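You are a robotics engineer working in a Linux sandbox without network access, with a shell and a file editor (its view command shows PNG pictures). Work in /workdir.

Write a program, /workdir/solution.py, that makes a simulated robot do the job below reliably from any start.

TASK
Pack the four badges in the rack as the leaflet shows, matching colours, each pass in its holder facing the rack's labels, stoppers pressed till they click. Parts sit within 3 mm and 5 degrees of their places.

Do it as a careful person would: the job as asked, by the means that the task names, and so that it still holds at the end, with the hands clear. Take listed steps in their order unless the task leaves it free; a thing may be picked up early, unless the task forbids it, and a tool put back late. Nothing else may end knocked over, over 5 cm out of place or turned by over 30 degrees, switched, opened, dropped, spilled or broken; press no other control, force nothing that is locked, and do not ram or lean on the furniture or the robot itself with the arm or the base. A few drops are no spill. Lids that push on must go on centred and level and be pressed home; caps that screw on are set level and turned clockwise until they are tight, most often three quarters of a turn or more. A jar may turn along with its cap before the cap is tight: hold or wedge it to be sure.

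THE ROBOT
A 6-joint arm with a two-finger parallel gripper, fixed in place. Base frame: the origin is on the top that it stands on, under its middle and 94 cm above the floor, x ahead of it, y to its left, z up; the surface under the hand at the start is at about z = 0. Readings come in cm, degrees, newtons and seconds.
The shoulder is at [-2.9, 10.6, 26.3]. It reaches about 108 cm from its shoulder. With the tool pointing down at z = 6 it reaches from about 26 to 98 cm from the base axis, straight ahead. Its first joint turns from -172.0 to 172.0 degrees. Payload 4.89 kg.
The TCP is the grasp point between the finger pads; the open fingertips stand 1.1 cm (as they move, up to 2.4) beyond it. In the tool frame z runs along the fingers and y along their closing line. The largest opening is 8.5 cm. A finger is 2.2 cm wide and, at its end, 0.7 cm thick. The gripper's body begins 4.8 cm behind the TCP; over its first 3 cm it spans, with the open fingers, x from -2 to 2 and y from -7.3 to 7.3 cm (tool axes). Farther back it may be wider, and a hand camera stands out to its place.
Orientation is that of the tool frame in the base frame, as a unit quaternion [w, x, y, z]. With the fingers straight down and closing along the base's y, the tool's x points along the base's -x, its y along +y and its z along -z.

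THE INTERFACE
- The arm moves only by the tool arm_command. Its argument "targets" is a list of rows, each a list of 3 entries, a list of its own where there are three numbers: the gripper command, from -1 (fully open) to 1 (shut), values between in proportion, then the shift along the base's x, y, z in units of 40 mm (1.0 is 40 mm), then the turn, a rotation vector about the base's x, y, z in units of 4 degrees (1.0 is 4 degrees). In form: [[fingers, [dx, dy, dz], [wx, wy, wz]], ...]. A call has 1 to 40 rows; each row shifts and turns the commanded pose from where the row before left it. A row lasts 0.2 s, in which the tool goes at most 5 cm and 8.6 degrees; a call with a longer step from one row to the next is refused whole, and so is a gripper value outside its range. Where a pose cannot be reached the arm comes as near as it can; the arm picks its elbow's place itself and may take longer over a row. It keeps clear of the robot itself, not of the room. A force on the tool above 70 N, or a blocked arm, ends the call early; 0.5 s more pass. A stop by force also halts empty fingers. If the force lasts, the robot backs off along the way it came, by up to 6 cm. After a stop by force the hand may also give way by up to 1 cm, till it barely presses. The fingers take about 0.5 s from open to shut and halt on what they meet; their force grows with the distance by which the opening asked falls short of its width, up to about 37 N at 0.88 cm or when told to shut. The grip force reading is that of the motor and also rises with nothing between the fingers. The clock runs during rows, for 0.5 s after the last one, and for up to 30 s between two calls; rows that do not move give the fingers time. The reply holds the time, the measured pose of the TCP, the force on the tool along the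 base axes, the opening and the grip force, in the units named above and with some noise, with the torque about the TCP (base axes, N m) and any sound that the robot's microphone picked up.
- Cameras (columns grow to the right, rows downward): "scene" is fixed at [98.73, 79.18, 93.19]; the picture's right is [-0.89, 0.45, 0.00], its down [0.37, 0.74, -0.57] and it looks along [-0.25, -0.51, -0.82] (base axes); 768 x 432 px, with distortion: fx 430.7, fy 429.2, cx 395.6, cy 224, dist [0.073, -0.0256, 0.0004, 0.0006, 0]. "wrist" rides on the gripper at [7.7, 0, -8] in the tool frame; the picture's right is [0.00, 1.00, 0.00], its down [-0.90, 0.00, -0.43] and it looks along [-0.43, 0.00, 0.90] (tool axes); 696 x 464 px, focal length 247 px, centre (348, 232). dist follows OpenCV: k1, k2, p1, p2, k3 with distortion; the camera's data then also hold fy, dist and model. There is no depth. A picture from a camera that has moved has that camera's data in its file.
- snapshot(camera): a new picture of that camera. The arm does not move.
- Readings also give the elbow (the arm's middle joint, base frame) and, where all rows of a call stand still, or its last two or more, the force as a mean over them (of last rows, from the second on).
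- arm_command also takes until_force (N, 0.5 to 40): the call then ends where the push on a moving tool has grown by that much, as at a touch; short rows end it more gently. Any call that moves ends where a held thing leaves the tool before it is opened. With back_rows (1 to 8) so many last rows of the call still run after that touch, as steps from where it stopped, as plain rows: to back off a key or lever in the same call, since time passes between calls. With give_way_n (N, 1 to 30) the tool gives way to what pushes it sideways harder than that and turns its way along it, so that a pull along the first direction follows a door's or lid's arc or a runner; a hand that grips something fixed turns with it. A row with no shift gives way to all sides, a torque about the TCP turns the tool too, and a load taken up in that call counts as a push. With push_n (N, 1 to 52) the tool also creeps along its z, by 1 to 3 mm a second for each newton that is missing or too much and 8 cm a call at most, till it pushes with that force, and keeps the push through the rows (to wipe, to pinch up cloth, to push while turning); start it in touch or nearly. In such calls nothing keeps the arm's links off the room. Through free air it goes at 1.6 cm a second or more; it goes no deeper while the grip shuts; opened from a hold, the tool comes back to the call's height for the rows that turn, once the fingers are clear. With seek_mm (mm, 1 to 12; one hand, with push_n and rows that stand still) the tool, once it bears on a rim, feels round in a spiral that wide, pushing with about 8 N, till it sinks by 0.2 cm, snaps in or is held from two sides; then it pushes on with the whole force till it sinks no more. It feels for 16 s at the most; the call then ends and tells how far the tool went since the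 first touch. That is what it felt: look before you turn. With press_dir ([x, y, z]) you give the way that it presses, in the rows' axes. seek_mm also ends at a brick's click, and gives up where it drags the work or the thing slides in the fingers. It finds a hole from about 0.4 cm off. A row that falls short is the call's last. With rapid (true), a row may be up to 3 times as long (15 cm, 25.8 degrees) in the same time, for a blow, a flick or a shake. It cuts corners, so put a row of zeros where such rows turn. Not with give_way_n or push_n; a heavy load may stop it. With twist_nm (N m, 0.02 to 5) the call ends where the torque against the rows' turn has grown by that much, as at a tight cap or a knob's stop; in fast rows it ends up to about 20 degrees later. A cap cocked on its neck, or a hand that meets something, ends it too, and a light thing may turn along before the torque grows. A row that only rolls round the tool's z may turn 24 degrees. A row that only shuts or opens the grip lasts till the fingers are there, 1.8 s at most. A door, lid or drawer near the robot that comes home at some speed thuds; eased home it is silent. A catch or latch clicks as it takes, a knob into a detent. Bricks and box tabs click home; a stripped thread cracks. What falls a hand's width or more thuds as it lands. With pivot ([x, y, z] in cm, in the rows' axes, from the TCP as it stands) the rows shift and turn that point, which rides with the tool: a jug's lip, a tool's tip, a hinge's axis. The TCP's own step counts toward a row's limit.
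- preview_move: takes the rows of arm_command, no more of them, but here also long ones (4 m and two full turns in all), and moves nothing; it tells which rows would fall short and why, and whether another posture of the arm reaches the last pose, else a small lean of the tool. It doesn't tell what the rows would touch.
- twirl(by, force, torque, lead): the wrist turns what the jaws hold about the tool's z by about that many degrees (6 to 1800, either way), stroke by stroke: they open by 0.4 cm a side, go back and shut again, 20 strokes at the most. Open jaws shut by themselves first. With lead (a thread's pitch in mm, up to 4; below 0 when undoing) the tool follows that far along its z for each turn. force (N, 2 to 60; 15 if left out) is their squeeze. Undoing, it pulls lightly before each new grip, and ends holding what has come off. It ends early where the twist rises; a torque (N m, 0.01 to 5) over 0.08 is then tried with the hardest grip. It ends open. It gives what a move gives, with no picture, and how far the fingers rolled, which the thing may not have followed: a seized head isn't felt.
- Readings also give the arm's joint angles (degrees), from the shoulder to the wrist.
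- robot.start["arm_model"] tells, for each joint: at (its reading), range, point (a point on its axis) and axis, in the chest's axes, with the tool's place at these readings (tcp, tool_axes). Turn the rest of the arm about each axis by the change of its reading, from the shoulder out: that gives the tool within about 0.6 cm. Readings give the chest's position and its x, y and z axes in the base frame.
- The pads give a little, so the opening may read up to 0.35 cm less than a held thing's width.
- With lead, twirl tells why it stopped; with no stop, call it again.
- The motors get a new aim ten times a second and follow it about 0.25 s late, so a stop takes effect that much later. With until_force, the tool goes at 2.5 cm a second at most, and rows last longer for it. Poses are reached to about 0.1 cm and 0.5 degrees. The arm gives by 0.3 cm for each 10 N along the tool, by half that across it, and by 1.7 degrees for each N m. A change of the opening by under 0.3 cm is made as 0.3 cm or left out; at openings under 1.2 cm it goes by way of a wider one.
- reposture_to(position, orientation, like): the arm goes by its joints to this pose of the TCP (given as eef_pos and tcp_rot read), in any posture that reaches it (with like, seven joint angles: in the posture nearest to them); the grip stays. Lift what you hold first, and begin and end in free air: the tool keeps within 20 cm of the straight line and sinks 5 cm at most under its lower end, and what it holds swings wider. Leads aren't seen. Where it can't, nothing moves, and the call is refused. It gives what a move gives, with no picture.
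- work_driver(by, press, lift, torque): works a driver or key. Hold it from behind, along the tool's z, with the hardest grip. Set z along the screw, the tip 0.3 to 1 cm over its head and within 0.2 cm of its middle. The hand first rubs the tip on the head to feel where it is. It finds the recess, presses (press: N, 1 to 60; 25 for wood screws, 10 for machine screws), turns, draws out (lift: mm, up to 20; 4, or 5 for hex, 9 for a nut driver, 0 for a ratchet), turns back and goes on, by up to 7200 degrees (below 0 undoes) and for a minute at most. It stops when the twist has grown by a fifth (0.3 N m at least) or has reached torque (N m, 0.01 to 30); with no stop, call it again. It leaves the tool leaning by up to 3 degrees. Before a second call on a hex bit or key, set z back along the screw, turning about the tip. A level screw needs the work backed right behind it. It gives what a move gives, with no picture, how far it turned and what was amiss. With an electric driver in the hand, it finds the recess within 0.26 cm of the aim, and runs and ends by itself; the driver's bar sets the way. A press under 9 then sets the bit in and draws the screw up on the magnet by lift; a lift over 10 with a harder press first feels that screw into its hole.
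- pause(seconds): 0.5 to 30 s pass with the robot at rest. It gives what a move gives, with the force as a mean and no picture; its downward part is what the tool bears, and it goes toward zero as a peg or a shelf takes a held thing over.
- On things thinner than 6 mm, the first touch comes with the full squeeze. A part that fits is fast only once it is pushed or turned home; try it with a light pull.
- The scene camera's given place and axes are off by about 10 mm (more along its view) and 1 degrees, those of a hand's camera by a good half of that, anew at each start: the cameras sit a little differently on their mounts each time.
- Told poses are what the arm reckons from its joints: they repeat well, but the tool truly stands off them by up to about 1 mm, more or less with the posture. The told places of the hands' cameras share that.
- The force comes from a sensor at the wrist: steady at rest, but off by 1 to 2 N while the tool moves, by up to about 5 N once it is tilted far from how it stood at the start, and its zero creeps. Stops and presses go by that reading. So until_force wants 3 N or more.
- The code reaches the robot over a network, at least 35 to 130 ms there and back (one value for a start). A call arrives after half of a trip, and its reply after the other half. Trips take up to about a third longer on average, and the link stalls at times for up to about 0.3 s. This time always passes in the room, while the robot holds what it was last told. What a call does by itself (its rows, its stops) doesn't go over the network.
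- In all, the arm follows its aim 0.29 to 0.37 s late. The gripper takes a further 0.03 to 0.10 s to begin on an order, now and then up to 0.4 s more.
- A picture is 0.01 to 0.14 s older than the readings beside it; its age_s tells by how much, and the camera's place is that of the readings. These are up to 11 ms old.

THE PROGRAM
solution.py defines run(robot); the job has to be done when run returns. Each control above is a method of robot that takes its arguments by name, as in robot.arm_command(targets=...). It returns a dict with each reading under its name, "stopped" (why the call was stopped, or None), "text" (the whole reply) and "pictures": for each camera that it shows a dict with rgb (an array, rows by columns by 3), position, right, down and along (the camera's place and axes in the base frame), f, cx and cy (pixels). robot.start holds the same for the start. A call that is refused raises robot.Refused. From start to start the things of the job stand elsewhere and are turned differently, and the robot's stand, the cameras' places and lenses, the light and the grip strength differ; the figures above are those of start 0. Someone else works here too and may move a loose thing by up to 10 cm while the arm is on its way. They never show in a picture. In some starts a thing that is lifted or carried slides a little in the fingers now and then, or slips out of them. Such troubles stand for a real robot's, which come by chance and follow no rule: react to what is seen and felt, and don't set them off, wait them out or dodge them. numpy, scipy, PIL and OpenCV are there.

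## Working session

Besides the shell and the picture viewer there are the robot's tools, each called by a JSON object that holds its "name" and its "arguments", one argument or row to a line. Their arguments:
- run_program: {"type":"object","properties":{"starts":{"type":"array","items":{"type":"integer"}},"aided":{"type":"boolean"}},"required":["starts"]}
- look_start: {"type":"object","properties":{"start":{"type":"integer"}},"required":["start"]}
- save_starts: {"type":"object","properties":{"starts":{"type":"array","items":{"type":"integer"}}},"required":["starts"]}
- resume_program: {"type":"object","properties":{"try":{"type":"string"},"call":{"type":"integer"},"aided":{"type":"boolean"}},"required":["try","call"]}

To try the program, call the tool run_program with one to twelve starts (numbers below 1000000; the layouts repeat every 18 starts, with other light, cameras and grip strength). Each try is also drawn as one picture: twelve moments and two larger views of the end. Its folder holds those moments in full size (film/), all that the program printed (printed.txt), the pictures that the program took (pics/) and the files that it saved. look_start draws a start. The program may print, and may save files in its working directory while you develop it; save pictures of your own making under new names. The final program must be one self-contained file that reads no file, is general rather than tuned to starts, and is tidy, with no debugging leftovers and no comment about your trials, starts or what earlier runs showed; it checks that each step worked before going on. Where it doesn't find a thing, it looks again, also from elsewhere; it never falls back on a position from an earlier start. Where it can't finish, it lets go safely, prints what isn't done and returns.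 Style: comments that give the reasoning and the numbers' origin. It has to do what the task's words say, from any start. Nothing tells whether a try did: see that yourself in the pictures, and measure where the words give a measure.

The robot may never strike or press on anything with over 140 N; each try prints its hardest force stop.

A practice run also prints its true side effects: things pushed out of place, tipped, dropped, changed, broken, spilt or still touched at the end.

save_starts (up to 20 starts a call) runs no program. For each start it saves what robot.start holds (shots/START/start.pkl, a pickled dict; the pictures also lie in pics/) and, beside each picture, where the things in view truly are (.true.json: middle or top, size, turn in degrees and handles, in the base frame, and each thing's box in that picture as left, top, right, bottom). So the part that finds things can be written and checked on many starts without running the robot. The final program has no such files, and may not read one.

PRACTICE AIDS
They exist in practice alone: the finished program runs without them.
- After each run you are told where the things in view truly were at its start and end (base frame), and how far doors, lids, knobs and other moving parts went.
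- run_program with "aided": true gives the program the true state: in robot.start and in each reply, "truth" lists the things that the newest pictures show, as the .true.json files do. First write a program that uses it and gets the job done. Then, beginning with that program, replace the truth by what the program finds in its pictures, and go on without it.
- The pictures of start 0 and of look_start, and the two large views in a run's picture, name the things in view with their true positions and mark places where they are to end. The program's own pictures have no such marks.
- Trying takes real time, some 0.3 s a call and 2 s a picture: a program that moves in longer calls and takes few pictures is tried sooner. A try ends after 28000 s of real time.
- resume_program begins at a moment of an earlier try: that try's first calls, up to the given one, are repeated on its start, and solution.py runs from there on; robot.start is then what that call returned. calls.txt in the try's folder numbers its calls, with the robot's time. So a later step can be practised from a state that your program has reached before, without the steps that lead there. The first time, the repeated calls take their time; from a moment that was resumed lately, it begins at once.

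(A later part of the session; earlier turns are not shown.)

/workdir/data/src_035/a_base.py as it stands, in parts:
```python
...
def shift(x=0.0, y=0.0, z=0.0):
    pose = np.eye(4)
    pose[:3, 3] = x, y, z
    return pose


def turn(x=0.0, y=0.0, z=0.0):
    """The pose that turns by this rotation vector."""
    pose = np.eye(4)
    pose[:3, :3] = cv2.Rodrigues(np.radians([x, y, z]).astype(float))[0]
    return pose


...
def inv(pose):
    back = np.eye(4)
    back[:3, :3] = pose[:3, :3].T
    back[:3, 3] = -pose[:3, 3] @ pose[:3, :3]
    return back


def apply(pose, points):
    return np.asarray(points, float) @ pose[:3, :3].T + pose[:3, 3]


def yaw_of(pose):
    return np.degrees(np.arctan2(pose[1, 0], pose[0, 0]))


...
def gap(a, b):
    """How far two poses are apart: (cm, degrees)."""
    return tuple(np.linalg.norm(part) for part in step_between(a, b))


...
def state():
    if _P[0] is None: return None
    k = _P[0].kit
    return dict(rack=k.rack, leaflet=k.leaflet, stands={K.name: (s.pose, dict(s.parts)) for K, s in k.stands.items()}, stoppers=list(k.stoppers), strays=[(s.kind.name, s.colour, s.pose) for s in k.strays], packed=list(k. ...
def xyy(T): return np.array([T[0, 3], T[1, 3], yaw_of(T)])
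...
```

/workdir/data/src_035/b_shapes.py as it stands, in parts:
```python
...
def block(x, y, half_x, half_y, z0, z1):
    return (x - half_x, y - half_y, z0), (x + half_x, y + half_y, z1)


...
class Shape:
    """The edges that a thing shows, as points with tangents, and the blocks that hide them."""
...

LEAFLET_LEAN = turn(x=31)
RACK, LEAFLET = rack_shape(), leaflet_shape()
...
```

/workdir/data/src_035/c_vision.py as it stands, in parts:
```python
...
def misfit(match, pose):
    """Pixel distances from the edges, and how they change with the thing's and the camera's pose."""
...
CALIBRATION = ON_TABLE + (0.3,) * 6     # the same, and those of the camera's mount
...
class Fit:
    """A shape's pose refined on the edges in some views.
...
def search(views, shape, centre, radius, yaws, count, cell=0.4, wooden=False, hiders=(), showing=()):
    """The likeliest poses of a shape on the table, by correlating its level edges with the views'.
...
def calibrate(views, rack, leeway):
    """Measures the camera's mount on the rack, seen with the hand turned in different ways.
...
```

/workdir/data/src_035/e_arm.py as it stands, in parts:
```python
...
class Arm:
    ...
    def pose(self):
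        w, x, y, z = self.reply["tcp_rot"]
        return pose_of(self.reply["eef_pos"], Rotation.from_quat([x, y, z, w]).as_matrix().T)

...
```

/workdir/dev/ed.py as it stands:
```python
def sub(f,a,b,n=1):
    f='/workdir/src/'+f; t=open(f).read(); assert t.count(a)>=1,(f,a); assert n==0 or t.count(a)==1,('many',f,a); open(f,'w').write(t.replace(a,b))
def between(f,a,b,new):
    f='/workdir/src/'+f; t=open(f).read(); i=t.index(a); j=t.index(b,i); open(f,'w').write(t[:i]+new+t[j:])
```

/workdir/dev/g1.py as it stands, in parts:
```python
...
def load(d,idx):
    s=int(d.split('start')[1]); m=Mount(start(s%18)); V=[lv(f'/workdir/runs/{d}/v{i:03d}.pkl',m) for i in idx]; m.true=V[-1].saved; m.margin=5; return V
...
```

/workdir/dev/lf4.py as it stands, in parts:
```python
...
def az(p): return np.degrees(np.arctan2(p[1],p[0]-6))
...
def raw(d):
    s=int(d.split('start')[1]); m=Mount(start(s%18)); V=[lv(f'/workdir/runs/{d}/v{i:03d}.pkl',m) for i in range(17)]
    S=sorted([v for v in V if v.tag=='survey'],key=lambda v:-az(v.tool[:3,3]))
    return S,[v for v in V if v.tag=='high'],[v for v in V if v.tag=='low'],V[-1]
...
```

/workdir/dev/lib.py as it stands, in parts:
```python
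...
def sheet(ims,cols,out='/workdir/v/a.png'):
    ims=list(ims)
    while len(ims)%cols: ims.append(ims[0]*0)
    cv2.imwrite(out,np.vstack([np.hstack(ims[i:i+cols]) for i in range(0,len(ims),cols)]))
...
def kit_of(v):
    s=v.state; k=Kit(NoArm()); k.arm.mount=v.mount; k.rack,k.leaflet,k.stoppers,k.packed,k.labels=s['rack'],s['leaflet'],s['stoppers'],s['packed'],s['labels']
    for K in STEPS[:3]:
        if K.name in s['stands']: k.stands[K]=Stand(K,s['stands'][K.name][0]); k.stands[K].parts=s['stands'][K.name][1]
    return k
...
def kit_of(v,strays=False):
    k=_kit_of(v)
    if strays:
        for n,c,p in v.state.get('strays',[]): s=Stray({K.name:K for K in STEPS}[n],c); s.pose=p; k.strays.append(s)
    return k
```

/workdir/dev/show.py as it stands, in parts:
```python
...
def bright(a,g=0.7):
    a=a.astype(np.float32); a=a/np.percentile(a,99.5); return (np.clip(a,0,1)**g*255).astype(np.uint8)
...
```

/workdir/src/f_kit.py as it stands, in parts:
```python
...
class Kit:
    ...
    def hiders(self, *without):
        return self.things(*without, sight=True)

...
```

```bash
cd /workdir/dev; cat > lf5.py <<'E'
from lf4 import *
R=pickle.load(open('/workdir/data/states.pkl','rb'))
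def find(views,rack,known=None):
    def fitted(pose):
        return Fit(views, LEAFLET, pose, (2, 2, 0, 0, 0, 3), (6, 4, 3, 2), [(pose @ LEAFLET_LEAN, [block(0, -0.3, 20, 0.2, 1, 29)])])
    merit=lambda fit:(fit.support-0.2) * sum(len(match.points) for match in fit.matches)
    beside = [(apply(rack, (0, -32 * side, 0)), 22, yaw_of(rack) + 90 - 90 * side + np.arange(-27, 28, 1.5)) for side in (1, -1)]
    fits=[fitted(pose) for region in beside for _, pose in search(views, LEAFLET, *region, 5, cell=0.5)]
    fits.sort(key=merit,reverse=True); first=fits[0]
    def hop(fit):
        for h in (1.5,0.7):
            fit=max([fit]+[fitted(fit.pose@shift(x,y)@turn(z=a)) for x,y,a in np.vstack([np.eye(3),-np.eye(3)])*(h,h,2*h)],key=merit)
        return fit
    top=[hop(f) for f in fits[:3]]
    best=max(top,key=merit)
    other=max([merit(f) for f in top+fits if gap(f.pose,best.pose)[0]>5],default=0)
    return first,best,merit(best),other
def one(d):
    cv2.setNumThreads(1)
    S,H,L,last=raw(d); T=last.state['rack']; l=int(d.split('start')[1])%18
    n=next(n for n in range(1,8) if az(S[n-1].tool[:3,3])<az(T[:3,3])+15)
    V=S[:n]+H; fit=calibrate(V,T@shift(0.7,-0.6)@turn(z=1),4); m=V[0].mount
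    dm_=np.linalg.norm((inv(last.saved)@m.true)[:3,3])
    first,best,mer,other=find(V,fit.pose); ref=R[l][0][1]['leaflet']
    out=f'{d[1:]:11} cal {fit.support:.2f} {dm_:.2f} first {xyy(inv(ref)@first.pose).round(1)} {first.support:.2f} best {xyy(inv(ref)@best.pose).round(1)} {best.support:.2f} {mer:.0f}/{other:.0f}'
    m.true=last.saved; first,best,mer,other=find(S+H+L,T)
    return out+f' ALL {xyy(inv(ref)@best.pose).round(1)} {best.support:.2f} {mer:.0f}/{other:.0f}'
if __name__=='__main__':
  with mp.Pool(2) as P:
    for o in P.imap(one,sorted(D,key=lambda d:int(d.split('start')[1])%18)): print(o,flush=True)
E
time python lf5.py
```

```text
32_start18  cal 0.78 0.14 first [-0.1  0.1  0.2] 0.59 best [-0.1  0.1  0.3] 0.62 257/41 ALL [0.  0.  0.1] 0.60 274/50
33_start36  cal 0.73 0.12 first [0.  0.2 0.2] 0.57 best [0.1 0.2 0.3] 0.59 259/58 ALL [-0.   0.2  0.3] 0.59 294/62
34_start0   cal 0.71 0.12 first [ 0.1 -0.3  1.8] 0.42 best [ 0.9 -1.7  0.7] 0.45 168/29 ALL [-0.4 -1.8  0.8] 0.47 189/-3
32_start19  cal 0.77 0.11 first [-1.1 -0.  -0.1] 0.34 best [ 0.3 -0.2 -0.5] 0.49 251/24 ALL [-0.  0.  0.] 0.46 244/16
33_start37  cal 0.82 0.20 first [-1.  -0.2 -0.5] 0.44 best [ 0.  -0.3  1.2] 0.56 281/85 ALL [ 0.2 -0.4  0.7] 0.59 369/73
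34_start1   cal 0.78 0.06 first [ 0.3 -0.2 -0.7] 0.50 best [ 0.3 -0.2 -0.6] 0.54 327/43 ALL [-0.4 -0.3 -0.6] 0.49 311/33
35_start1   cal 0.78 0.06 first [ 0.3 -0.3 -0.7] 0.51 best [ 0.3 -0.2 -0.5] 0.53 316/49 ALL [-0.4 -0.3 -0.6] 0.51 334/67
31_start20  cal 0.80 0.10 first [ 0.5 -0.1 -0.3] 0.50 best [ 0.9 -0.1 -0.4] 0.57 329/93 ALL [-0.   0.1  0.1] 0.62 557/108
34_start2   cal 0.79 0.09 first [ 0.4 -0.1 -0.4] 0.52 best [-0.2 -0.1 -0.8] 0.52 233/43 ALL [0.  0.  0.2] 0.63 470/67
35_start2   cal 0.78 0.14 first [-0.3 -0.2 -0.6] 0.52 best [-0.3 -0.2 -0.6] 0.52 231/38 ALL [-0.2  0.1  0.4] 0.67 505/57
33_start39  cal 0.77 0.09 first [ 0.  -0.1 -0.1] 0.49 best [ 0.  -0.1 -0.2] 0.49 357/-21 ALL [-0.1  0.1  0.2] 0.48 391/26
32_start22  cal 0.84 0.17 first [-0.1 -0.1  0.1] 0.70 best [-0.1 -0.1 -0.2] 0.70 473/113 ALL [ 0.1 -0.5 -0.6] 0.59 503/126
33_start40  cal 0.81 0.12 first [ 0.1 -0.2 -0.2] 0.73 best [ 0.1 -0.2 -0.2] 0.74 478/87 ALL [ 0.  -0.2 -0.5] 0.53 404/111
34_start4   cal 0.83 0.09 first [-0.2 -0.2  0.1] 0.70 best [-0.2 -0.1 -0. ] 0.72 395/62 ALL [-0.1 -0.1  0.1] 0.59 424/56
31_start23  cal 0.73 0.09 first [ 0.1  0.  -0.2] 0.53 best [-0.1 -0.   0.6] 0.55 290/29 ALL [-0.1 -0.   0.6] 0.56 309/31
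34_start5   cal 0.78 0.03 first [ 0.3 -0.3  0.3] 0.46 best [ 0.  -0.1  0.6] 0.56 313/34 ALL [ 0.  -0.1  0.5] 0.53 307/34
32_start24  cal 0.57 0.74 first [-0.4  0.4 -2.1] 0.44 best [-0.7 -0.9 -0.9] 0.48 210/37 ALL [-0.1  0.3 -1.4] 0.55 317/25
33_start42  cal 0.77 0.30 first [ 0.5 -0.1  0.2] 0.34 best [ 0.2  0.2 -2. ] 0.43 177/16 ALL [ 0.3  0.5 -1.7] 0.54 296/11
34_start6   cal 0.71 0.06 first [-0.1  0.1 -1.2] 0.36 best [-0.3 -1.  -0.8] 0.51 242/57 ALL [ 0.   0.2 -1.4] 0.53 309/16
35_start7   cal 0.77 0.32 first [-0.   0.1 -0.2] 0.58 best [ 0.7  0.1 -0.1] 0.69 335/147 ALL [0.1 0.  0.2] 0.68 439/177
31_start26  cal 0.76 0.08 first [-1.4  0.1  0. ] 0.46 best [-0.2  0.3 -0.7] 0.59 344/65 ALL [-0.3  0.   0.8] 0.57 337/62
35_start8   cal 0.71 0.05 first [ 0.1 -0.1 -0.1] 0.37 best [ 0.1  0.1 -1. ] 0.52 289/-16 ALL [-0.2  0.2 -0.9] 0.46 262/-22
31_start27  cal 0.79 0.09 first [ 0.9  0.3 -1.2] 0.60 best [ 0.9  0.3 -1.2] 0.60 397/90 ALL [ 0.9  0.2 -1.2] 0.62 462/88
32_start28  cal 0.77 0.07 first [ 0.9  0.  -0.2] 0.55 best [-0.1  0.2  0.4] 0.60 298/11 ALL [-0.  -0.1 -0.1] 0.55 413/13
35_start10  cal 0.76 0.11 first [ 1.  -0.1 -0.2] 0.48 best [0.8 0.1 0.6] 0.54 273/43 ALL [ 0.1 -0.1 -0.2] 0.53 401/31
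31_start29  cal 0.69 0.45 first [ 0.2 -0.2 -0.1] 0.48 best [-0.6 -0.2  0. ] 0.53 293/194 ALL [ 0. -0. -0.] 0.52 330/229
33_start47  cal 0.74 0.09 first [ 1.9 -0.5 -6.4] 0.36 best [ 1.9 -0.3 -7.6] 0.56 307/16 ALL [ 2.  -0.4 -8. ] 0.50 307/18
32_start30  cal 0.85 0.34 first [-0.5  0.2  0.1] 0.51 best [0.5 0.3 0.5] 0.56 193/42 ALL [ 0.1  0.2 -0.3] 0.47 188/72
33_start48  cal 0.86 0.09 first [ 0.5  0.  -0.7] 0.55 best [ 0.8  0.1 -0.7] 0.57 223/64 ALL [ 0.6 -0.1 -1.2] 0.50 210/105
31_start31  cal 0.77 0.13 first [-0.2  0.2  0.5] 0.56 best [-0.8  0.2  0.3] 0.58 289/72 ALL [-0.8  0.1  0.2] 0.55 346/44
32_start32  cal 0.81 0.11 first [-0.4  0.  -0.2] 0.47 best [-0.   0.  -0.1] 0.55 288/12 ALL [-0.3  0.1  0. ] 0.47 342/-6
33_start50  cal 0.84 0.15 first [-0.3 -0.  -0.1] 0.41 best [ 0.  -0.   0.1] 0.59 340/69 ALL [-0.2  0.1  0.4] 0.60 486/79
32_start33  cal 0.83 0.05 first [ 1.8  0.1 -0.6] 0.52 best [ 1.8  0.1 -0.6] 0.52 285/52 ALL [1.  0.  0.6] 0.50 349/74
32_start34  cal 0.74 0.19 first [0. 0. 0.] 0.55 best [-0.1  0.1  0.4] 0.59 341/81 ALL [-0. -0.  0.] 0.53 351/64
32_start35  cal 0.72 0.51 first [ 0.6 -0.1 -0.3] 0.47 best [ 0.1 -0.4  0.8] 0.47 213/5 ALL [ 0.1 -0.   0.3] 0.48 255/-1
real	3m33.728s
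user	6m51.385s
sys	0m0.618s
```

```bash
cd /workdir/dev; cat > lf6.py <<'E'
from lf5 import *
def one(d):
    cv2.setNumThreads(1)
    S,H,L,last=raw(d); T=last.state['rack']; l=int(d.split('start')[1])%18
    n=next(n for n in range(1,8) if az(S[n-1].tool[:3,3])<az(T[:3,3])+15)
    out=f'{d[1:]:11}'; m=S[0].mount; kit=kit_of(last)
    for V,twice in ((S[:n]+H,0),(S[:n]+H,1),(S+H,0)):
        m.true=m.told.copy(); m.margin=30
        fit=calibrate(V,rr(V[:-4])[1],4)
        if twice: fit=calibrate(S+H,fit.pose,4)
        a=gap(last.saved,m.true)[0]; s=fit.support
        fit = Fit(L + H, RACK, fit.pose, CALIBRATION, (4, 3, 2, 2), kit.hiders("rack"))
        out+=f' | {s:.2f} {a:.2f} -> {fit.support:.2f} {gap(last.saved,m.true)[0]:.2f}'
    V=S+H+L; fit=find(V,T)[1]; f=fit
    for k in range(3): f=Fit(V,LEAFLET,f.pose,(2,2,1,2,0.05,3),(4,3,2,2),[(f.pose @ LEAFLET_LEAN, [block(0, -0.3, 20, 0.2, 1, 29)])])
    e=inv(fit.pose)@f.pose
    return out+f' | {fit.support:.2f} {f.support:.2f} {e[:3,3].round(1)} {Rotation.from_matrix(e[:3,:3]).as_rotvec(degrees=True).round(1)}'
if __name__=='__main__':
  with mp.Pool(2) as P:
    for o in P.imap(one,sorted(D,key=lambda d:int(d.split('start')[1])%18)): print(o,flush=True)
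E
time python lf6.py
```

```text
32_start18  | 0.78 0.14 -> 0.87 0.03 | 0.81 0.13 -> 0.87 0.03 | 0.79 0.12 -> 0.87 0.03 | 0.59 0.89 [ 0.1 -0.1  0.7] [-0.6 -0.1  0.6]
33_start36  | 0.73 0.07 -> 0.84 0.05 | 0.73 0.10 -> 0.84 0.05 | 0.73 0.10 -> 0.84 0.05 | 0.60 0.85 [ 0.1 -0.1  0.6] [-0.7 -0.   0.4]
34_start0   | 0.74 0.13 -> 0.84 0.00 | 0.72 0.10 -> 0.84 0.00 | 0.73 0.12 -> 0.84 0.00 | 0.46 0.45 [-0.  0.  0.] [ 0.  -0.   0.1]
32_start19  | 0.77 0.10 -> 0.85 0.03 | 0.77 0.10 -> 0.85 0.03 | 0.77 0.10 -> 0.85 0.03 | 0.45 0.60 [-0.  -0.   0.2] [-0.7 -0.1 -0. ]
33_start37  | 0.82 0.20 -> 0.87 0.17 | 0.82 0.20 -> 0.87 0.17 | 0.82 0.20 -> 0.87 0.17 | 0.52 0.80 [0.  0.1 0.6] [-0.5  0.  -1.1]
34_start1   | 0.79 0.06 -> 0.86 0.00 | 0.79 0.05 -> 0.86 0.00 | 0.79 0.06 -> 0.86 0.00 | 0.49 0.79 [0.4 0.1 0.7] [-0.7 -0.1  0.8]
35_start1   | 0.79 0.06 -> 0.86 0.00 | 0.79 0.05 -> 0.86 0.00 | 0.79 0.06 -> 0.86 0.00 | 0.51 0.79 [0.4 0.1 0.7] [-0.7 -0.1  0.8]
31_start20  | 0.80 0.10 -> 0.86 0.04 | 0.79 0.10 -> 0.86 0.04 | 0.79 0.10 -> 0.86 0.04 | 0.60 0.91 [-0.3  0.1  0.6] [-0.7 -0.   0. ]
34_start2   | 0.79 0.09 -> 0.85 0.00 | 0.79 0.09 -> 0.85 0.00 | 0.79 0.09 -> 0.85 0.00 | 0.63 0.88 [-0.4  0.1  0.6] [-0.8  0.   0.1]
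35_start2   | 0.78 0.14 -> 0.84 0.00 | 0.78 0.14 -> 0.84 0.00 | 0.78 0.14 -> 0.84 0.00 | 0.67 0.87 [-0.2  0.   0.7] [-0.7 -0.  -0.2]
33_start39  | 0.77 0.09 -> 0.80 0.07 | 0.77 0.09 -> 0.80 0.07 | 0.77 0.09 -> 0.80 0.07 | 0.49 0.77 [-0.4  0.3  0.7] [-0.5 -0.1  0.7]
32_start22  | 0.84 0.17 -> 0.87 0.10 | 0.84 0.16 -> 0.87 0.10 | 0.84 0.16 -> 0.87 0.10 | 0.62 0.87 [-0.2  0.5  0.6] [-0.4 -0.1 -0.2]
33_start40  | 0.81 0.12 -> 0.85 0.13 | 0.81 0.11 -> 0.85 0.13 | 0.81 0.10 -> 0.85 0.13 | 0.56 0.78 [-0.2  0.4  0.7] [-0.6  0.  -0.2]
34_start4   | 0.84 0.09 -> 0.84 0.00 | 0.84 0.10 -> 0.84 0.00 | 0.84 0.10 -> 0.84 0.00 | 0.59 0.87 [-0.3  0.5  0.6] [-0.3 -0.  -0.2]
31_start23  | 0.73 0.09 -> 0.84 0.05 | 0.73 0.07 -> 0.84 0.05 | 0.73 0.09 -> 0.84 0.05 | 0.55 0.78 [ 0.  -0.2  0.6] [-0.8  0.  -0.1]
34_start5   | 0.78 0.03 -> 0.83 0.00 | 0.76 0.06 -> 0.84 0.00 | 0.78 0.03 -> 0.83 0.00 | 0.53 0.78 [ 0.  -0.2  0.6] [-0.7 -0.  -0.1]
32_start24  | 0.76 0.09 -> 0.84 0.03 | 0.73 0.10 -> 0.84 0.03 | 0.76 0.14 -> 0.84 0.03 | 0.53 0.80 [0.1 0.1 0.6] [-0.7  0.1  0.5]
33_start42  | 0.80 0.30 -> 0.85 0.22 | 0.81 0.34 -> 0.85 0.22 | 0.77 0.27 -> 0.85 0.22 | 0.50 0.84 [0.1 0.1 0.7] [-0.5 -0.   0.7]
34_start6   | 0.72 0.09 -> 0.83 0.00 | 0.73 0.11 -> 0.83 0.00 | 0.73 0.08 -> 0.83 0.00 | 0.54 0.78 [-0.   0.1  0.6] [-0.8 -0.   0.5]
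35_start7   | 0.79 0.04 -> 0.85 0.00 | 0.79 0.04 -> 0.85 0.00 | 0.79 0.04 -> 0.85 0.00 | 0.65 0.92 [-0.4  0.1  0.6] [-0.7 -0.1  0.3]
31_start26  | 0.77 0.08 -> 0.86 0.02 | 0.76 0.08 -> 0.86 0.02 | 0.77 0.08 -> 0.86 0.02 | 0.55 0.86 [-0.2  0.4  0.6] [-0.9  0.  -0.5]
35_start8   | 0.68 0.17 -> 0.82 0.00 | 0.71 0.06 -> 0.82 0.00 | 0.68 0.17 -> 0.82 0.00 | 0.46 0.82 [0.1 0.1 0.7] [-0.7 -0.1  0.8]
31_start27  | 0.79 0.09 -> 0.87 0.04 | 0.80 0.11 -> 0.87 0.04 | 0.79 0.09 -> 0.87 0.04 | 0.59 0.83 [0.1 0.  0.6] [-0.5 -0.1  0.7]
32_start28  | 0.79 0.14 -> 0.85 0.06 | 0.75 0.10 -> 0.85 0.06 | 0.77 0.08 -> 0.85 0.06 | 0.57 0.89 [0.  0.3 0.6] [-0.4 -0.1  0.7]
35_start10  | 0.75 0.13 -> 0.84 0.00 | 0.79 0.14 -> 0.84 0.00 | 0.75 0.09 -> 0.84 0.00 | 0.52 0.86 [0.  0.2 0.7] [-0.4 -0.1  0.8]
31_start29  | 0.83 0.13 -> 0.89 0.04 | 0.80 0.07 -> 0.89 0.04 | 0.83 0.13 -> 0.89 0.04 | 0.52 0.62 [-0.   0.1  0.6] [-0.6 -0.   0.4]
33_start47  | 0.74 0.09 -> 0.85 0.02 | 0.74 0.12 -> 0.85 0.02 | 0.74 0.09 -> 0.85 0.02 | 0.49 0.87 [-0.   0.   0.6] [-0.6 -0.   0.7]
32_start30  | 0.85 0.34 -> 0.87 0.27 | 0.83 0.34 -> 0.87 0.27 | 0.84 0.34 -> 0.87 0.27 | 0.54 0.86 [0.1 0.1 0.6] [-0.7 -0.   1.1]
33_start48  | 0.86 0.09 -> 0.86 0.04 | 0.87 0.10 -> 0.86 0.04 | 0.87 0.10 -> 0.86 0.04 | 0.49 0.85 [-0.6  0.2  0.6] [-0.6 -0.   1. ]
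31_start31  | 0.77 0.13 -> 0.85 0.03 | 0.77 0.12 -> 0.85 0.03 | 0.77 0.13 -> 0.85 0.03 | 0.56 0.90 [0.  0.  0.6] [-0.7  0.   0.5]
32_start32  | 0.81 0.11 -> 0.81 0.02 | 0.81 0.11 -> 0.81 0.02 | 0.81 0.11 -> 0.81 0.02 | 0.45 0.53 [-0.2  0.2  0.6] [-0.3  0.  -0. ]
33_start50  | 0.84 0.15 -> 0.85 0.04 | 0.84 0.15 -> 0.85 0.04 | 0.84 0.15 -> 0.85 0.04 | 0.56 0.57 [-0.2  0.1  0.3] [ 0.2 -0.  -0. ]
32_start33  | 0.82 0.05 -> 0.87 0.02 | 0.82 0.06 -> 0.87 0.02 | 0.84 0.04 -> 0.87 0.02 | 0.51 0.84 [0.  0.3 0.7] [-0.5 -0.  -0.7]
32_start34  | 0.74 0.16 -> 0.85 0.03 | 0.72 0.07 -> 0.85 0.03 | 0.74 0.16 -> 0.85 0.03 | 0.55 0.87 [0.  0.1 0.6] [-0.7 -0.1  0.8]
32_start35  | 0.73 0.51 -> 0.83 0.45 | 0.73 0.52 -> 0.83 0.45 | 0.73 0.54 -> 0.83 0.45 | 0.46 0.44 [0.1 0.4 0.7] [ 1.2  0.  -0.4]
real	3m58.449s
user	7m35.007s
sys	0m0.959s
```

```bash
cd /workdir/dev; python - <<'E'
from ed import *
sub('b_shapes.py','LEAFLET_LEAN = turn(x=31)','LEAFLET_LEAN = shift(z=0.65) @ turn(x=30.4)')
E
cat > lf7.py <<'E'
from lf5 import *
lines = [((-21, 0), (21, 0)), ((-21, 30), (21, 30)), ((-21, 0), (-21, 30)), ((21, 0), (21, 30)),
             ((-20, 26.8), (20, 26.8)), ((-20, 13.6), (20, 13.6)), ((-20, 7.2), (-6.4, 7.2)), ((-20, 5.3), (-6.4, 5.3))]
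def one(d):
    cv2.setNumThreads(1)
    S,H,L,last=raw(d); T=last.state['rack']; l=int(d.split('start')[1])%18
    m=S[0].mount; m.true=last.saved; m.margin=5
    V=S+H+L; first,fit,mer,other=find(V,T); f=fit
    for k in range(3): f=Fit(V,LEAFLET,f.pose,(2,2,1,2,0.05,3),(4,3,2,2),[(f.pose @ LEAFLET_LEAN, [block(0, -0.3, 20, 0.2, 1, 29)])])
    e=inv(fit.pose)@f.pose; res=[]
    P=fit.pose@LEAFLET_LEAN
    for ln in lines:
        sh=Shape([[(x,0,z) for x,z in ln]],spacing=1.0); horiz=ln[0][1]==ln[1][1]
        g=Fit(V,sh,P,(0,0,1,0,0,0) if horiz else (1,0,0,0,0,0),(3,2,2),[(P,[block(0, -0.3, 20, 0.2, 1, 29)])])
        hits=np.concatenate([m.weight*(np.abs(misfit(m,g.pose)[0])<1) for m in g.matches]).mean() if g.matches else 0
        res.append(((inv(P)@g.pose)[2 if horiz else 0,3],hits))
    return d,f'{d[1:]:11} {first.support:.2f} {fit.support:.2f} {mer:.0f}/{other:.0f} {f.support:.2f} {xyy(fit.pose).round(1)} {gap(first.pose,fit.pose)[0]:.1f}',np.r_[e[:3,3],Rotation.from_matrix(e[:3,:3]).as_rotvec(degrees=True)],res,fit.pose
if __name__=='__main__':
  with mp.Pool(2) as P:
    O=P.map(one,sorted(D,key=lambda d:int(d.split('start')[1])%18))
  for o in O: print(o[1])
  print(np.median([o[2] for o in O],0)); print(np.median([o[3] for o in O],0).T)
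  pickle.dump({o[0]:o[4] for o in O},open('/workdir/data/leaflets.pkl','wb'))
E
time python lf7.py; cat sim.py
```

```text
32_start18  0.80 0.88 466/60 0.89 [ 45.   39.5 -81.8] 0.1
33_start36  0.88 0.88 519/64 0.87 [ 45.2  39.6 -81.8] 0.0
34_start0   0.85 0.85 482/14 0.86 [ 45.2  39.4 -81.8] 0.0
32_start19  0.70 0.69 481/20 0.70 [ 53.4  20.3 -90.6] 0.0
33_start37  0.72 0.73 483/80 0.74 [ 53.4  20.5 -90.3] 0.0
34_start1   0.78 0.79 660/53 0.80 [ 53.4  20.2 -90.3] 0.0
35_start1   0.78 0.79 654/24 0.79 [ 53.4  20.2 -90.3] 0.0
31_start20  0.91 0.91 937/45 0.92 [ 51.3  12.5 -45.6] 0.0
34_start2   0.87 0.87 709/55 0.88 [ 51.1  12.6 -45.5] 0.0
35_start2   0.89 0.89 724/58 0.87 [ 51.2  12.6 -45.5] 0.0
33_start39  0.78 0.77 812/-13 0.77 [ 43.6 -14.8 -87.7] 0.0
32_start22  0.83 0.84 802/107 0.84 [ 47.5 -47.2  -0.7] 0.0
33_start40  0.76 0.76 691/36 0.76 [ 47.4 -47.5  -1.3] 0.0
34_start4   0.87 0.87 719/54 0.88 [ 47.4 -47.2  -0.8] 0.0
31_start23  0.80 0.80 511/26 0.79 [  68.5    2.2 -133.6] 0.0
34_start5   0.80 0.80 552/19 0.78 [  68.4    2.2 -133.6] 0.0
32_start24  0.81 0.81 554/122 0.80 [ 42.2  32.  -89.2] 0.0
33_start42  0.79 0.81 524/27 0.80 [ 42.3  31.7 -89.2] 0.0
34_start6   0.82 0.82 575/38 0.78 [ 42.1  32.  -89.3] 0.0
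35_start7   0.93 0.93 719/80 0.92 [ 53.7  18.6 -43.8] 0.0
31_start26  0.90 0.90 688/78 0.86 [ 50.6  21.6 -90. ] 0.0
35_start8   0.83 0.84 620/-2 0.83 [ 50.5  21.4 -89.8] 0.0
31_start27  0.83 0.83 677/88 0.84 [  53.7   -5.5 -140.5] 0.0
32_start28  0.78 0.81 683/32 0.86 [ 45.9  10.5 -91.4] 0.0
35_start10  0.80 0.84 771/10 0.86 [ 46.   10.4 -91.5] 0.0
31_start29  0.82 0.82 651/226 0.81 [  51.3  -19.8 -136.7] 0.0
33_start47  0.82 0.85 666/4 0.86 [  49.6  -20.9 -144.7] 0.0
32_start30  0.78 0.78 390/81 0.85 [  5.6  49.1 -87.1] 0.0
33_start48  0.84 0.84 431/66 0.84 [  5.3  48.8 -87.1] 0.0
31_start31  0.89 0.91 689/77 0.91 [ 52.6  20.  -90.7] 0.0
32_start32  0.50 0.51 389/-10 0.51 [ 46.3  15.6 -35.2] 0.0
33_start50  0.64 0.66 589/67 0.66 [ 46.3  15.7 -35.1] 0.1
32_start33  0.83 0.84 753/-81 0.83 [ 42.   24.8 -83.2] 0.0
32_start34  0.81 0.84 686/62 0.85 [ 50.6  13.7 -93.6] 0.0
32_start35  0.61 0.65 403/-10 0.67 [ 54.2  36.3 -86.7] 0.4
[ 0.   -0.02 -0.03 -0.08 -0.03  0.  ]
[[-0.03 -0.03 -0.04  0.02  0.05  0.06  0.18  0.  ]
 [ 0.96  0.87  0.93  0.95  0.82  0.77  1.    1.  ]]
# dry run of the planning alone, with a kinematic mock robot and the true layout
from lib import *
import faulthandler; faulthandler.dump_traceback_later(25,exit=True)
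import os; os.makedirs('/tmp/dry',exist_ok=True); C=pickle.load(open('/workdir/dev/cal2.pkl','rb')); os.chdir('/tmp/dry')
G=globals(); LINES=[]
def log(*a):
    if isinstance(a[0],str) and a[0].startswith(('==','TROUBLE','! setback','! studied')): LINES.append(' '.join(str(np.round(x,0).tolist() if isinstance(x,(np.ndarray,np.floating)) else x) for x in a))
class Mock:
    def __init__(s,n):
        s.start=start(n); s.r=dict(s.start); s.T=shift(*s.r['eef_pos'])@DOWN; s.rows=0; s.width=None
    def arm_command(s,targets,**kw):
        if kw.get('until_force')==12 and len(targets)>8 and targets[0][1][2]<-0.03 and s.width: targets=targets[:-5]
        for g,d,w in targets:
            assert np.linalg.norm(d)*4<5 and np.linalg.norm(w)*4<8.6,(d,w)
            p=s.T[:3,3]+np.array(d)*4; s.T=turn(*np.array(w)*4)@s.T; s.T[:3,3]=p; s.rows+=1
            q=inverse(s.T); assert q is not None,s.T
        x,y,z,w=Rotation.from_matrix(s.T[:3,:3]).as_quat()
        s.r=dict(s.r,eef_pos=s.T[:3,3].tolist(),tcp_rot=[w,x,y,z],width=max((1-g)*4.25,s.width or 0),stopped=None,heard='snap'); s.r['joint angles']=np.insert(q,2,0)
        return s.r
class FakeFit:
    def __init__(s,v,shape,pose,*a,**k): s.pose=pose; s.support=1
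Fit=FakeFit; search=lambda v,sh,c,r,yaws,*a,**k:[(1,flat(c[0],c[1],np.mean(yaws)))]
import lib; tparts=lib.tparts; lib.confirm=lambda v,sh,pose,*a,**k:(None if sh is RACK and len(LINES)<3 else pose); lib.locate=lambda v,sh,pose,*a,**k:FakeFit(v,sh,pose); lib.in_hand=lambda a:None; lib.Fit=Fit; lib.search=search; lib.log=log; lib.tcheck=lambda *a:None
Arm.look=lambda s:None; Mock.Refused=KeyError
_take=Packer.take
def take(s,pose,grasp,hold,*a,**k): s.arm.robot.width=hold.width; _take(s,pose,grasp,hold,*a,**k)
Packer.take=take
_lg=Packer.let_go
def let_go(s,h): s.arm.robot.width=0; _lg(s,h)
Packer.let_go=let_go
Kit.spot_stoppers=lambda s,v,near,r:s.stoppers.append(near)
for n in map(int,sys.argv[1:]) if sys.argv[1:] else range(18):
    def explore(k):
        k.arm.straight(raised(k.arm.pose,45-k.arm.pose[2,3]),step=4); k.sweep(52,58,30); a=k.roll_views(C[n][1][:3,3],32); h=k.arm.pose[2,3]
        _,k.rack,k.leaflet=C[n]; k.labels=list(COLOURS); k.stoppers=[flat(*xyy(p)) for p in tparts(truth(n),'stopper')]
        for K in STEPS[:3]: k.stands[K]=Stand(K,tstand(n,K.name))
        for K,cs in ((PASS,'black orange green blue'),(BUNDLE,'blue green orange black')): k.stands[K].parts={sl:(c,0) for sl,c in zip(K.slots,cs.split())}
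        ends=sorted((apply(k.rack,(x,0,0)) for x in (-7,7)),key=np.linalg.norm); b=k.roll_views(ends[0],17)
        if len(a)+len(b)<8 or h>32.5 or k.arm.pose[2,3]>17.5: LINES.append(f'== rolls {len(a)} {h:.0f} {len(b)} {k.arm.pose[2,3]:.0f}')
    def study(k,K):
        st=k.stands[K]; v=sum((k.look_at(apply(st.pose,(0,0,5)),yaw_of(st.pose)+y,30,28,9*st.pose[:3,0]) for y in (-90,90)),[])
        st.studied=True
        if len(v)<2: LINES.append(f'== study {K.name} {len(v)}')
    Kit.explore=explore; lib.tparts=lambda *a:(tparts(*a) if len(a)>1 else [(dict(centre=(0,0,0)),np.eye(4))]); Kit.study=study; LINES.clear(); r=Mock(n); t0=time.time(); run(r)
    print(n,r.rows,f'{time.time()-t0:.0f}s',*[l[3:].replace('take ','').replace('pocket ','p').replace('.0','').replace(', ',',').replace('lean ','L').replace('bundle','B').replace('sleeve','S') for l in LINES if not (l.endswith('lean 0.0') and 'take' in l)],sep='|',flush=True)
real	2m23.867s
user	4m6.818s
sys	0m0.735s
```

```bash
cd /workdir/dev; ls ../runs/033_start47/pics | head -5; cat > t1.py <<'E'
from g1 import *
f=sorted(glob.glob('/workdir/runs/033_start47/film/*.png')); print(f[:2])
sheet([cv2.resize(bright(cv2.imread(x)),None,fx=1.2,fy=1.2) for x in f[:2]],2)
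E
python t1.py; head -3 ../runs/033_start47/log.txt
```

```text
000_scene.json
000_scene.png
000_wrist.json
000_wrist.png
004_wrist.json
['/workdir/runs/033_start47/film/00_0s.png', '/workdir/runs/033_start47/film/01_18s.png']
  cmd 6  1.9 [51.48, -1.57, 45.04] F [-0.3, 0.6, -0.2] [-0.08, -0.04, -0.01] w 8.5 0.1  
      lag [-0.07, 0.02, 0.04] [0.0, 0.0, 0.0]
  cmd 26  7.9 [5.95, -52.0, 58.01] F [-0.4, -0.3, 0.3] [0.06, -0.05, -0.01] w 8.5 0.0  
```

View /workdir/v/a.png

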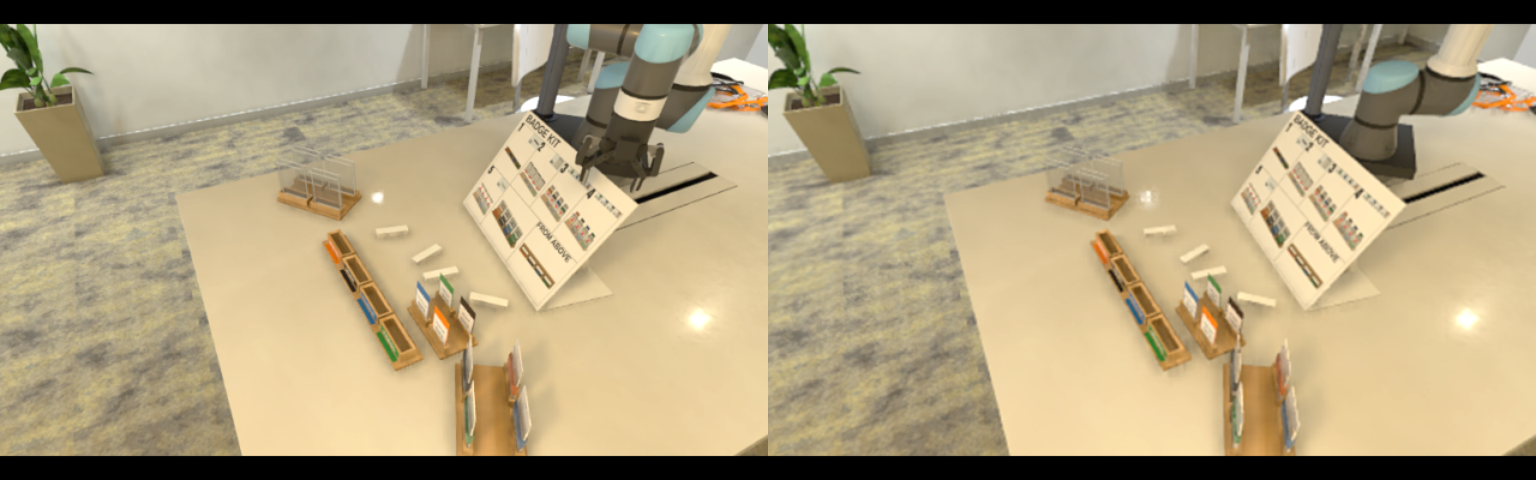

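```bash
cd /workdir; grep -H "setback\|studied rack" runs/03[1-3]*/log.txt | cut -c1-150 | sed 's/runs\///;s/\/log.txt//' | head -40; grep -n "sweep(" src/*.py
```

```text
031_start20:! studied rack [0.02, 0.01, 0.03] 0.76 2
031_start23:! studied rack [-0.03, -0.01, -0.02] 0.72 2
031_start23:! studied rack [-0.07, -0.03, 0.05] 0.76 2
031_start26:! setback the grip read 0.0 cm
031_start26:look 71 setback [62.72, 2.52, 25.72]
031_start27:! studied rack [-0.01, -0.05, 0.1] 0.93 2
031_start27:! setback a part slipped out of the fingers
031_start27:look 67 setback [83.57, 0.17, 16.58]
031_start27:! setback a part slipped out of the fingers
031_start27:look 86 setback [68.82, -27.58, 17.7]
031_start29:! studied rack [-0.0, 0.01, -0.05] 0.81 2
032_start19:! studied rack [0.04, -0.03, 0.09] 0.8 2
032_start19:! setback a stopper is not where it was
032_start19:look 79 setback [75.96, 8.2, 24.77]
032_start22:! studied rack [0.01, -0.01, 0.1] 0.82 2
032_start22:! setback the grip read 0.0 cm
032_start22:look 73 setback [51.17, -31.78, 25.51]
032_start24:! setback a part slipped out of the fingers
032_start24:look 45 setback [74.62, 56.18, 18.37]
032_start28:! setback a part slipped out of the fingers
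032_start28:look 63 setback [58.92, 37.73, 20.73]
032_start28:! setback the grip read 0.0 cm
032_start28:look 65 setback [58.92, 37.75, 14.98]
032_start28:! setback the grip read 0.0 cm
032_start28:look 67 setback [58.95, 37.72, 15.0]
032_start28:! setback the grip read 0.0 cm
032_start28:look 69 setback [58.93, 37.72, 15.02]
032_start28:! setback the grip read 0.0 cm
032_start28:look 71 setback [58.96, 37.73, 14.97]
032_start28:! setback the grip read 0.0 cm
032_start28:look 73 setback [58.98, 37.69, 15.0]
032_start28:! setback the grip read 0.0 cm
032_start28:look 75 setback [58.93, 37.75, 14.97]
032_start30:! studied rack [-0.01, -0.03, -0.16] 0.74 2
032_start32:! setback the fingers landed on something
032_start32:look 79 setback [70.51, 8.83, 24.46]
032_start32:! setback the fingers landed on something
032_start32:look 82 setback [70.35, 8.68, 24.42]
032_start32:! setback the fingers landed on something
032_start32:look 85 setback [70.38, 8.75, 24.4]
src/f_kit.py:183:    def sweep(self, radius, height, step):
src/f_kit.py:214:        views += self.sweep(52, 58, 30)
src/f_kit.py:217:            views += self.sweep(66, 45, 25)
src/f_kit.py:235:                views += self.sweep(66, 45, 25)
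src/f_kit.py:375:        self.spot_stoppers(self.sweep(60, 50, 25), self.rack, 75)
src/f_kit.py:426:            views += self.sweep(66, 45, 20)
```

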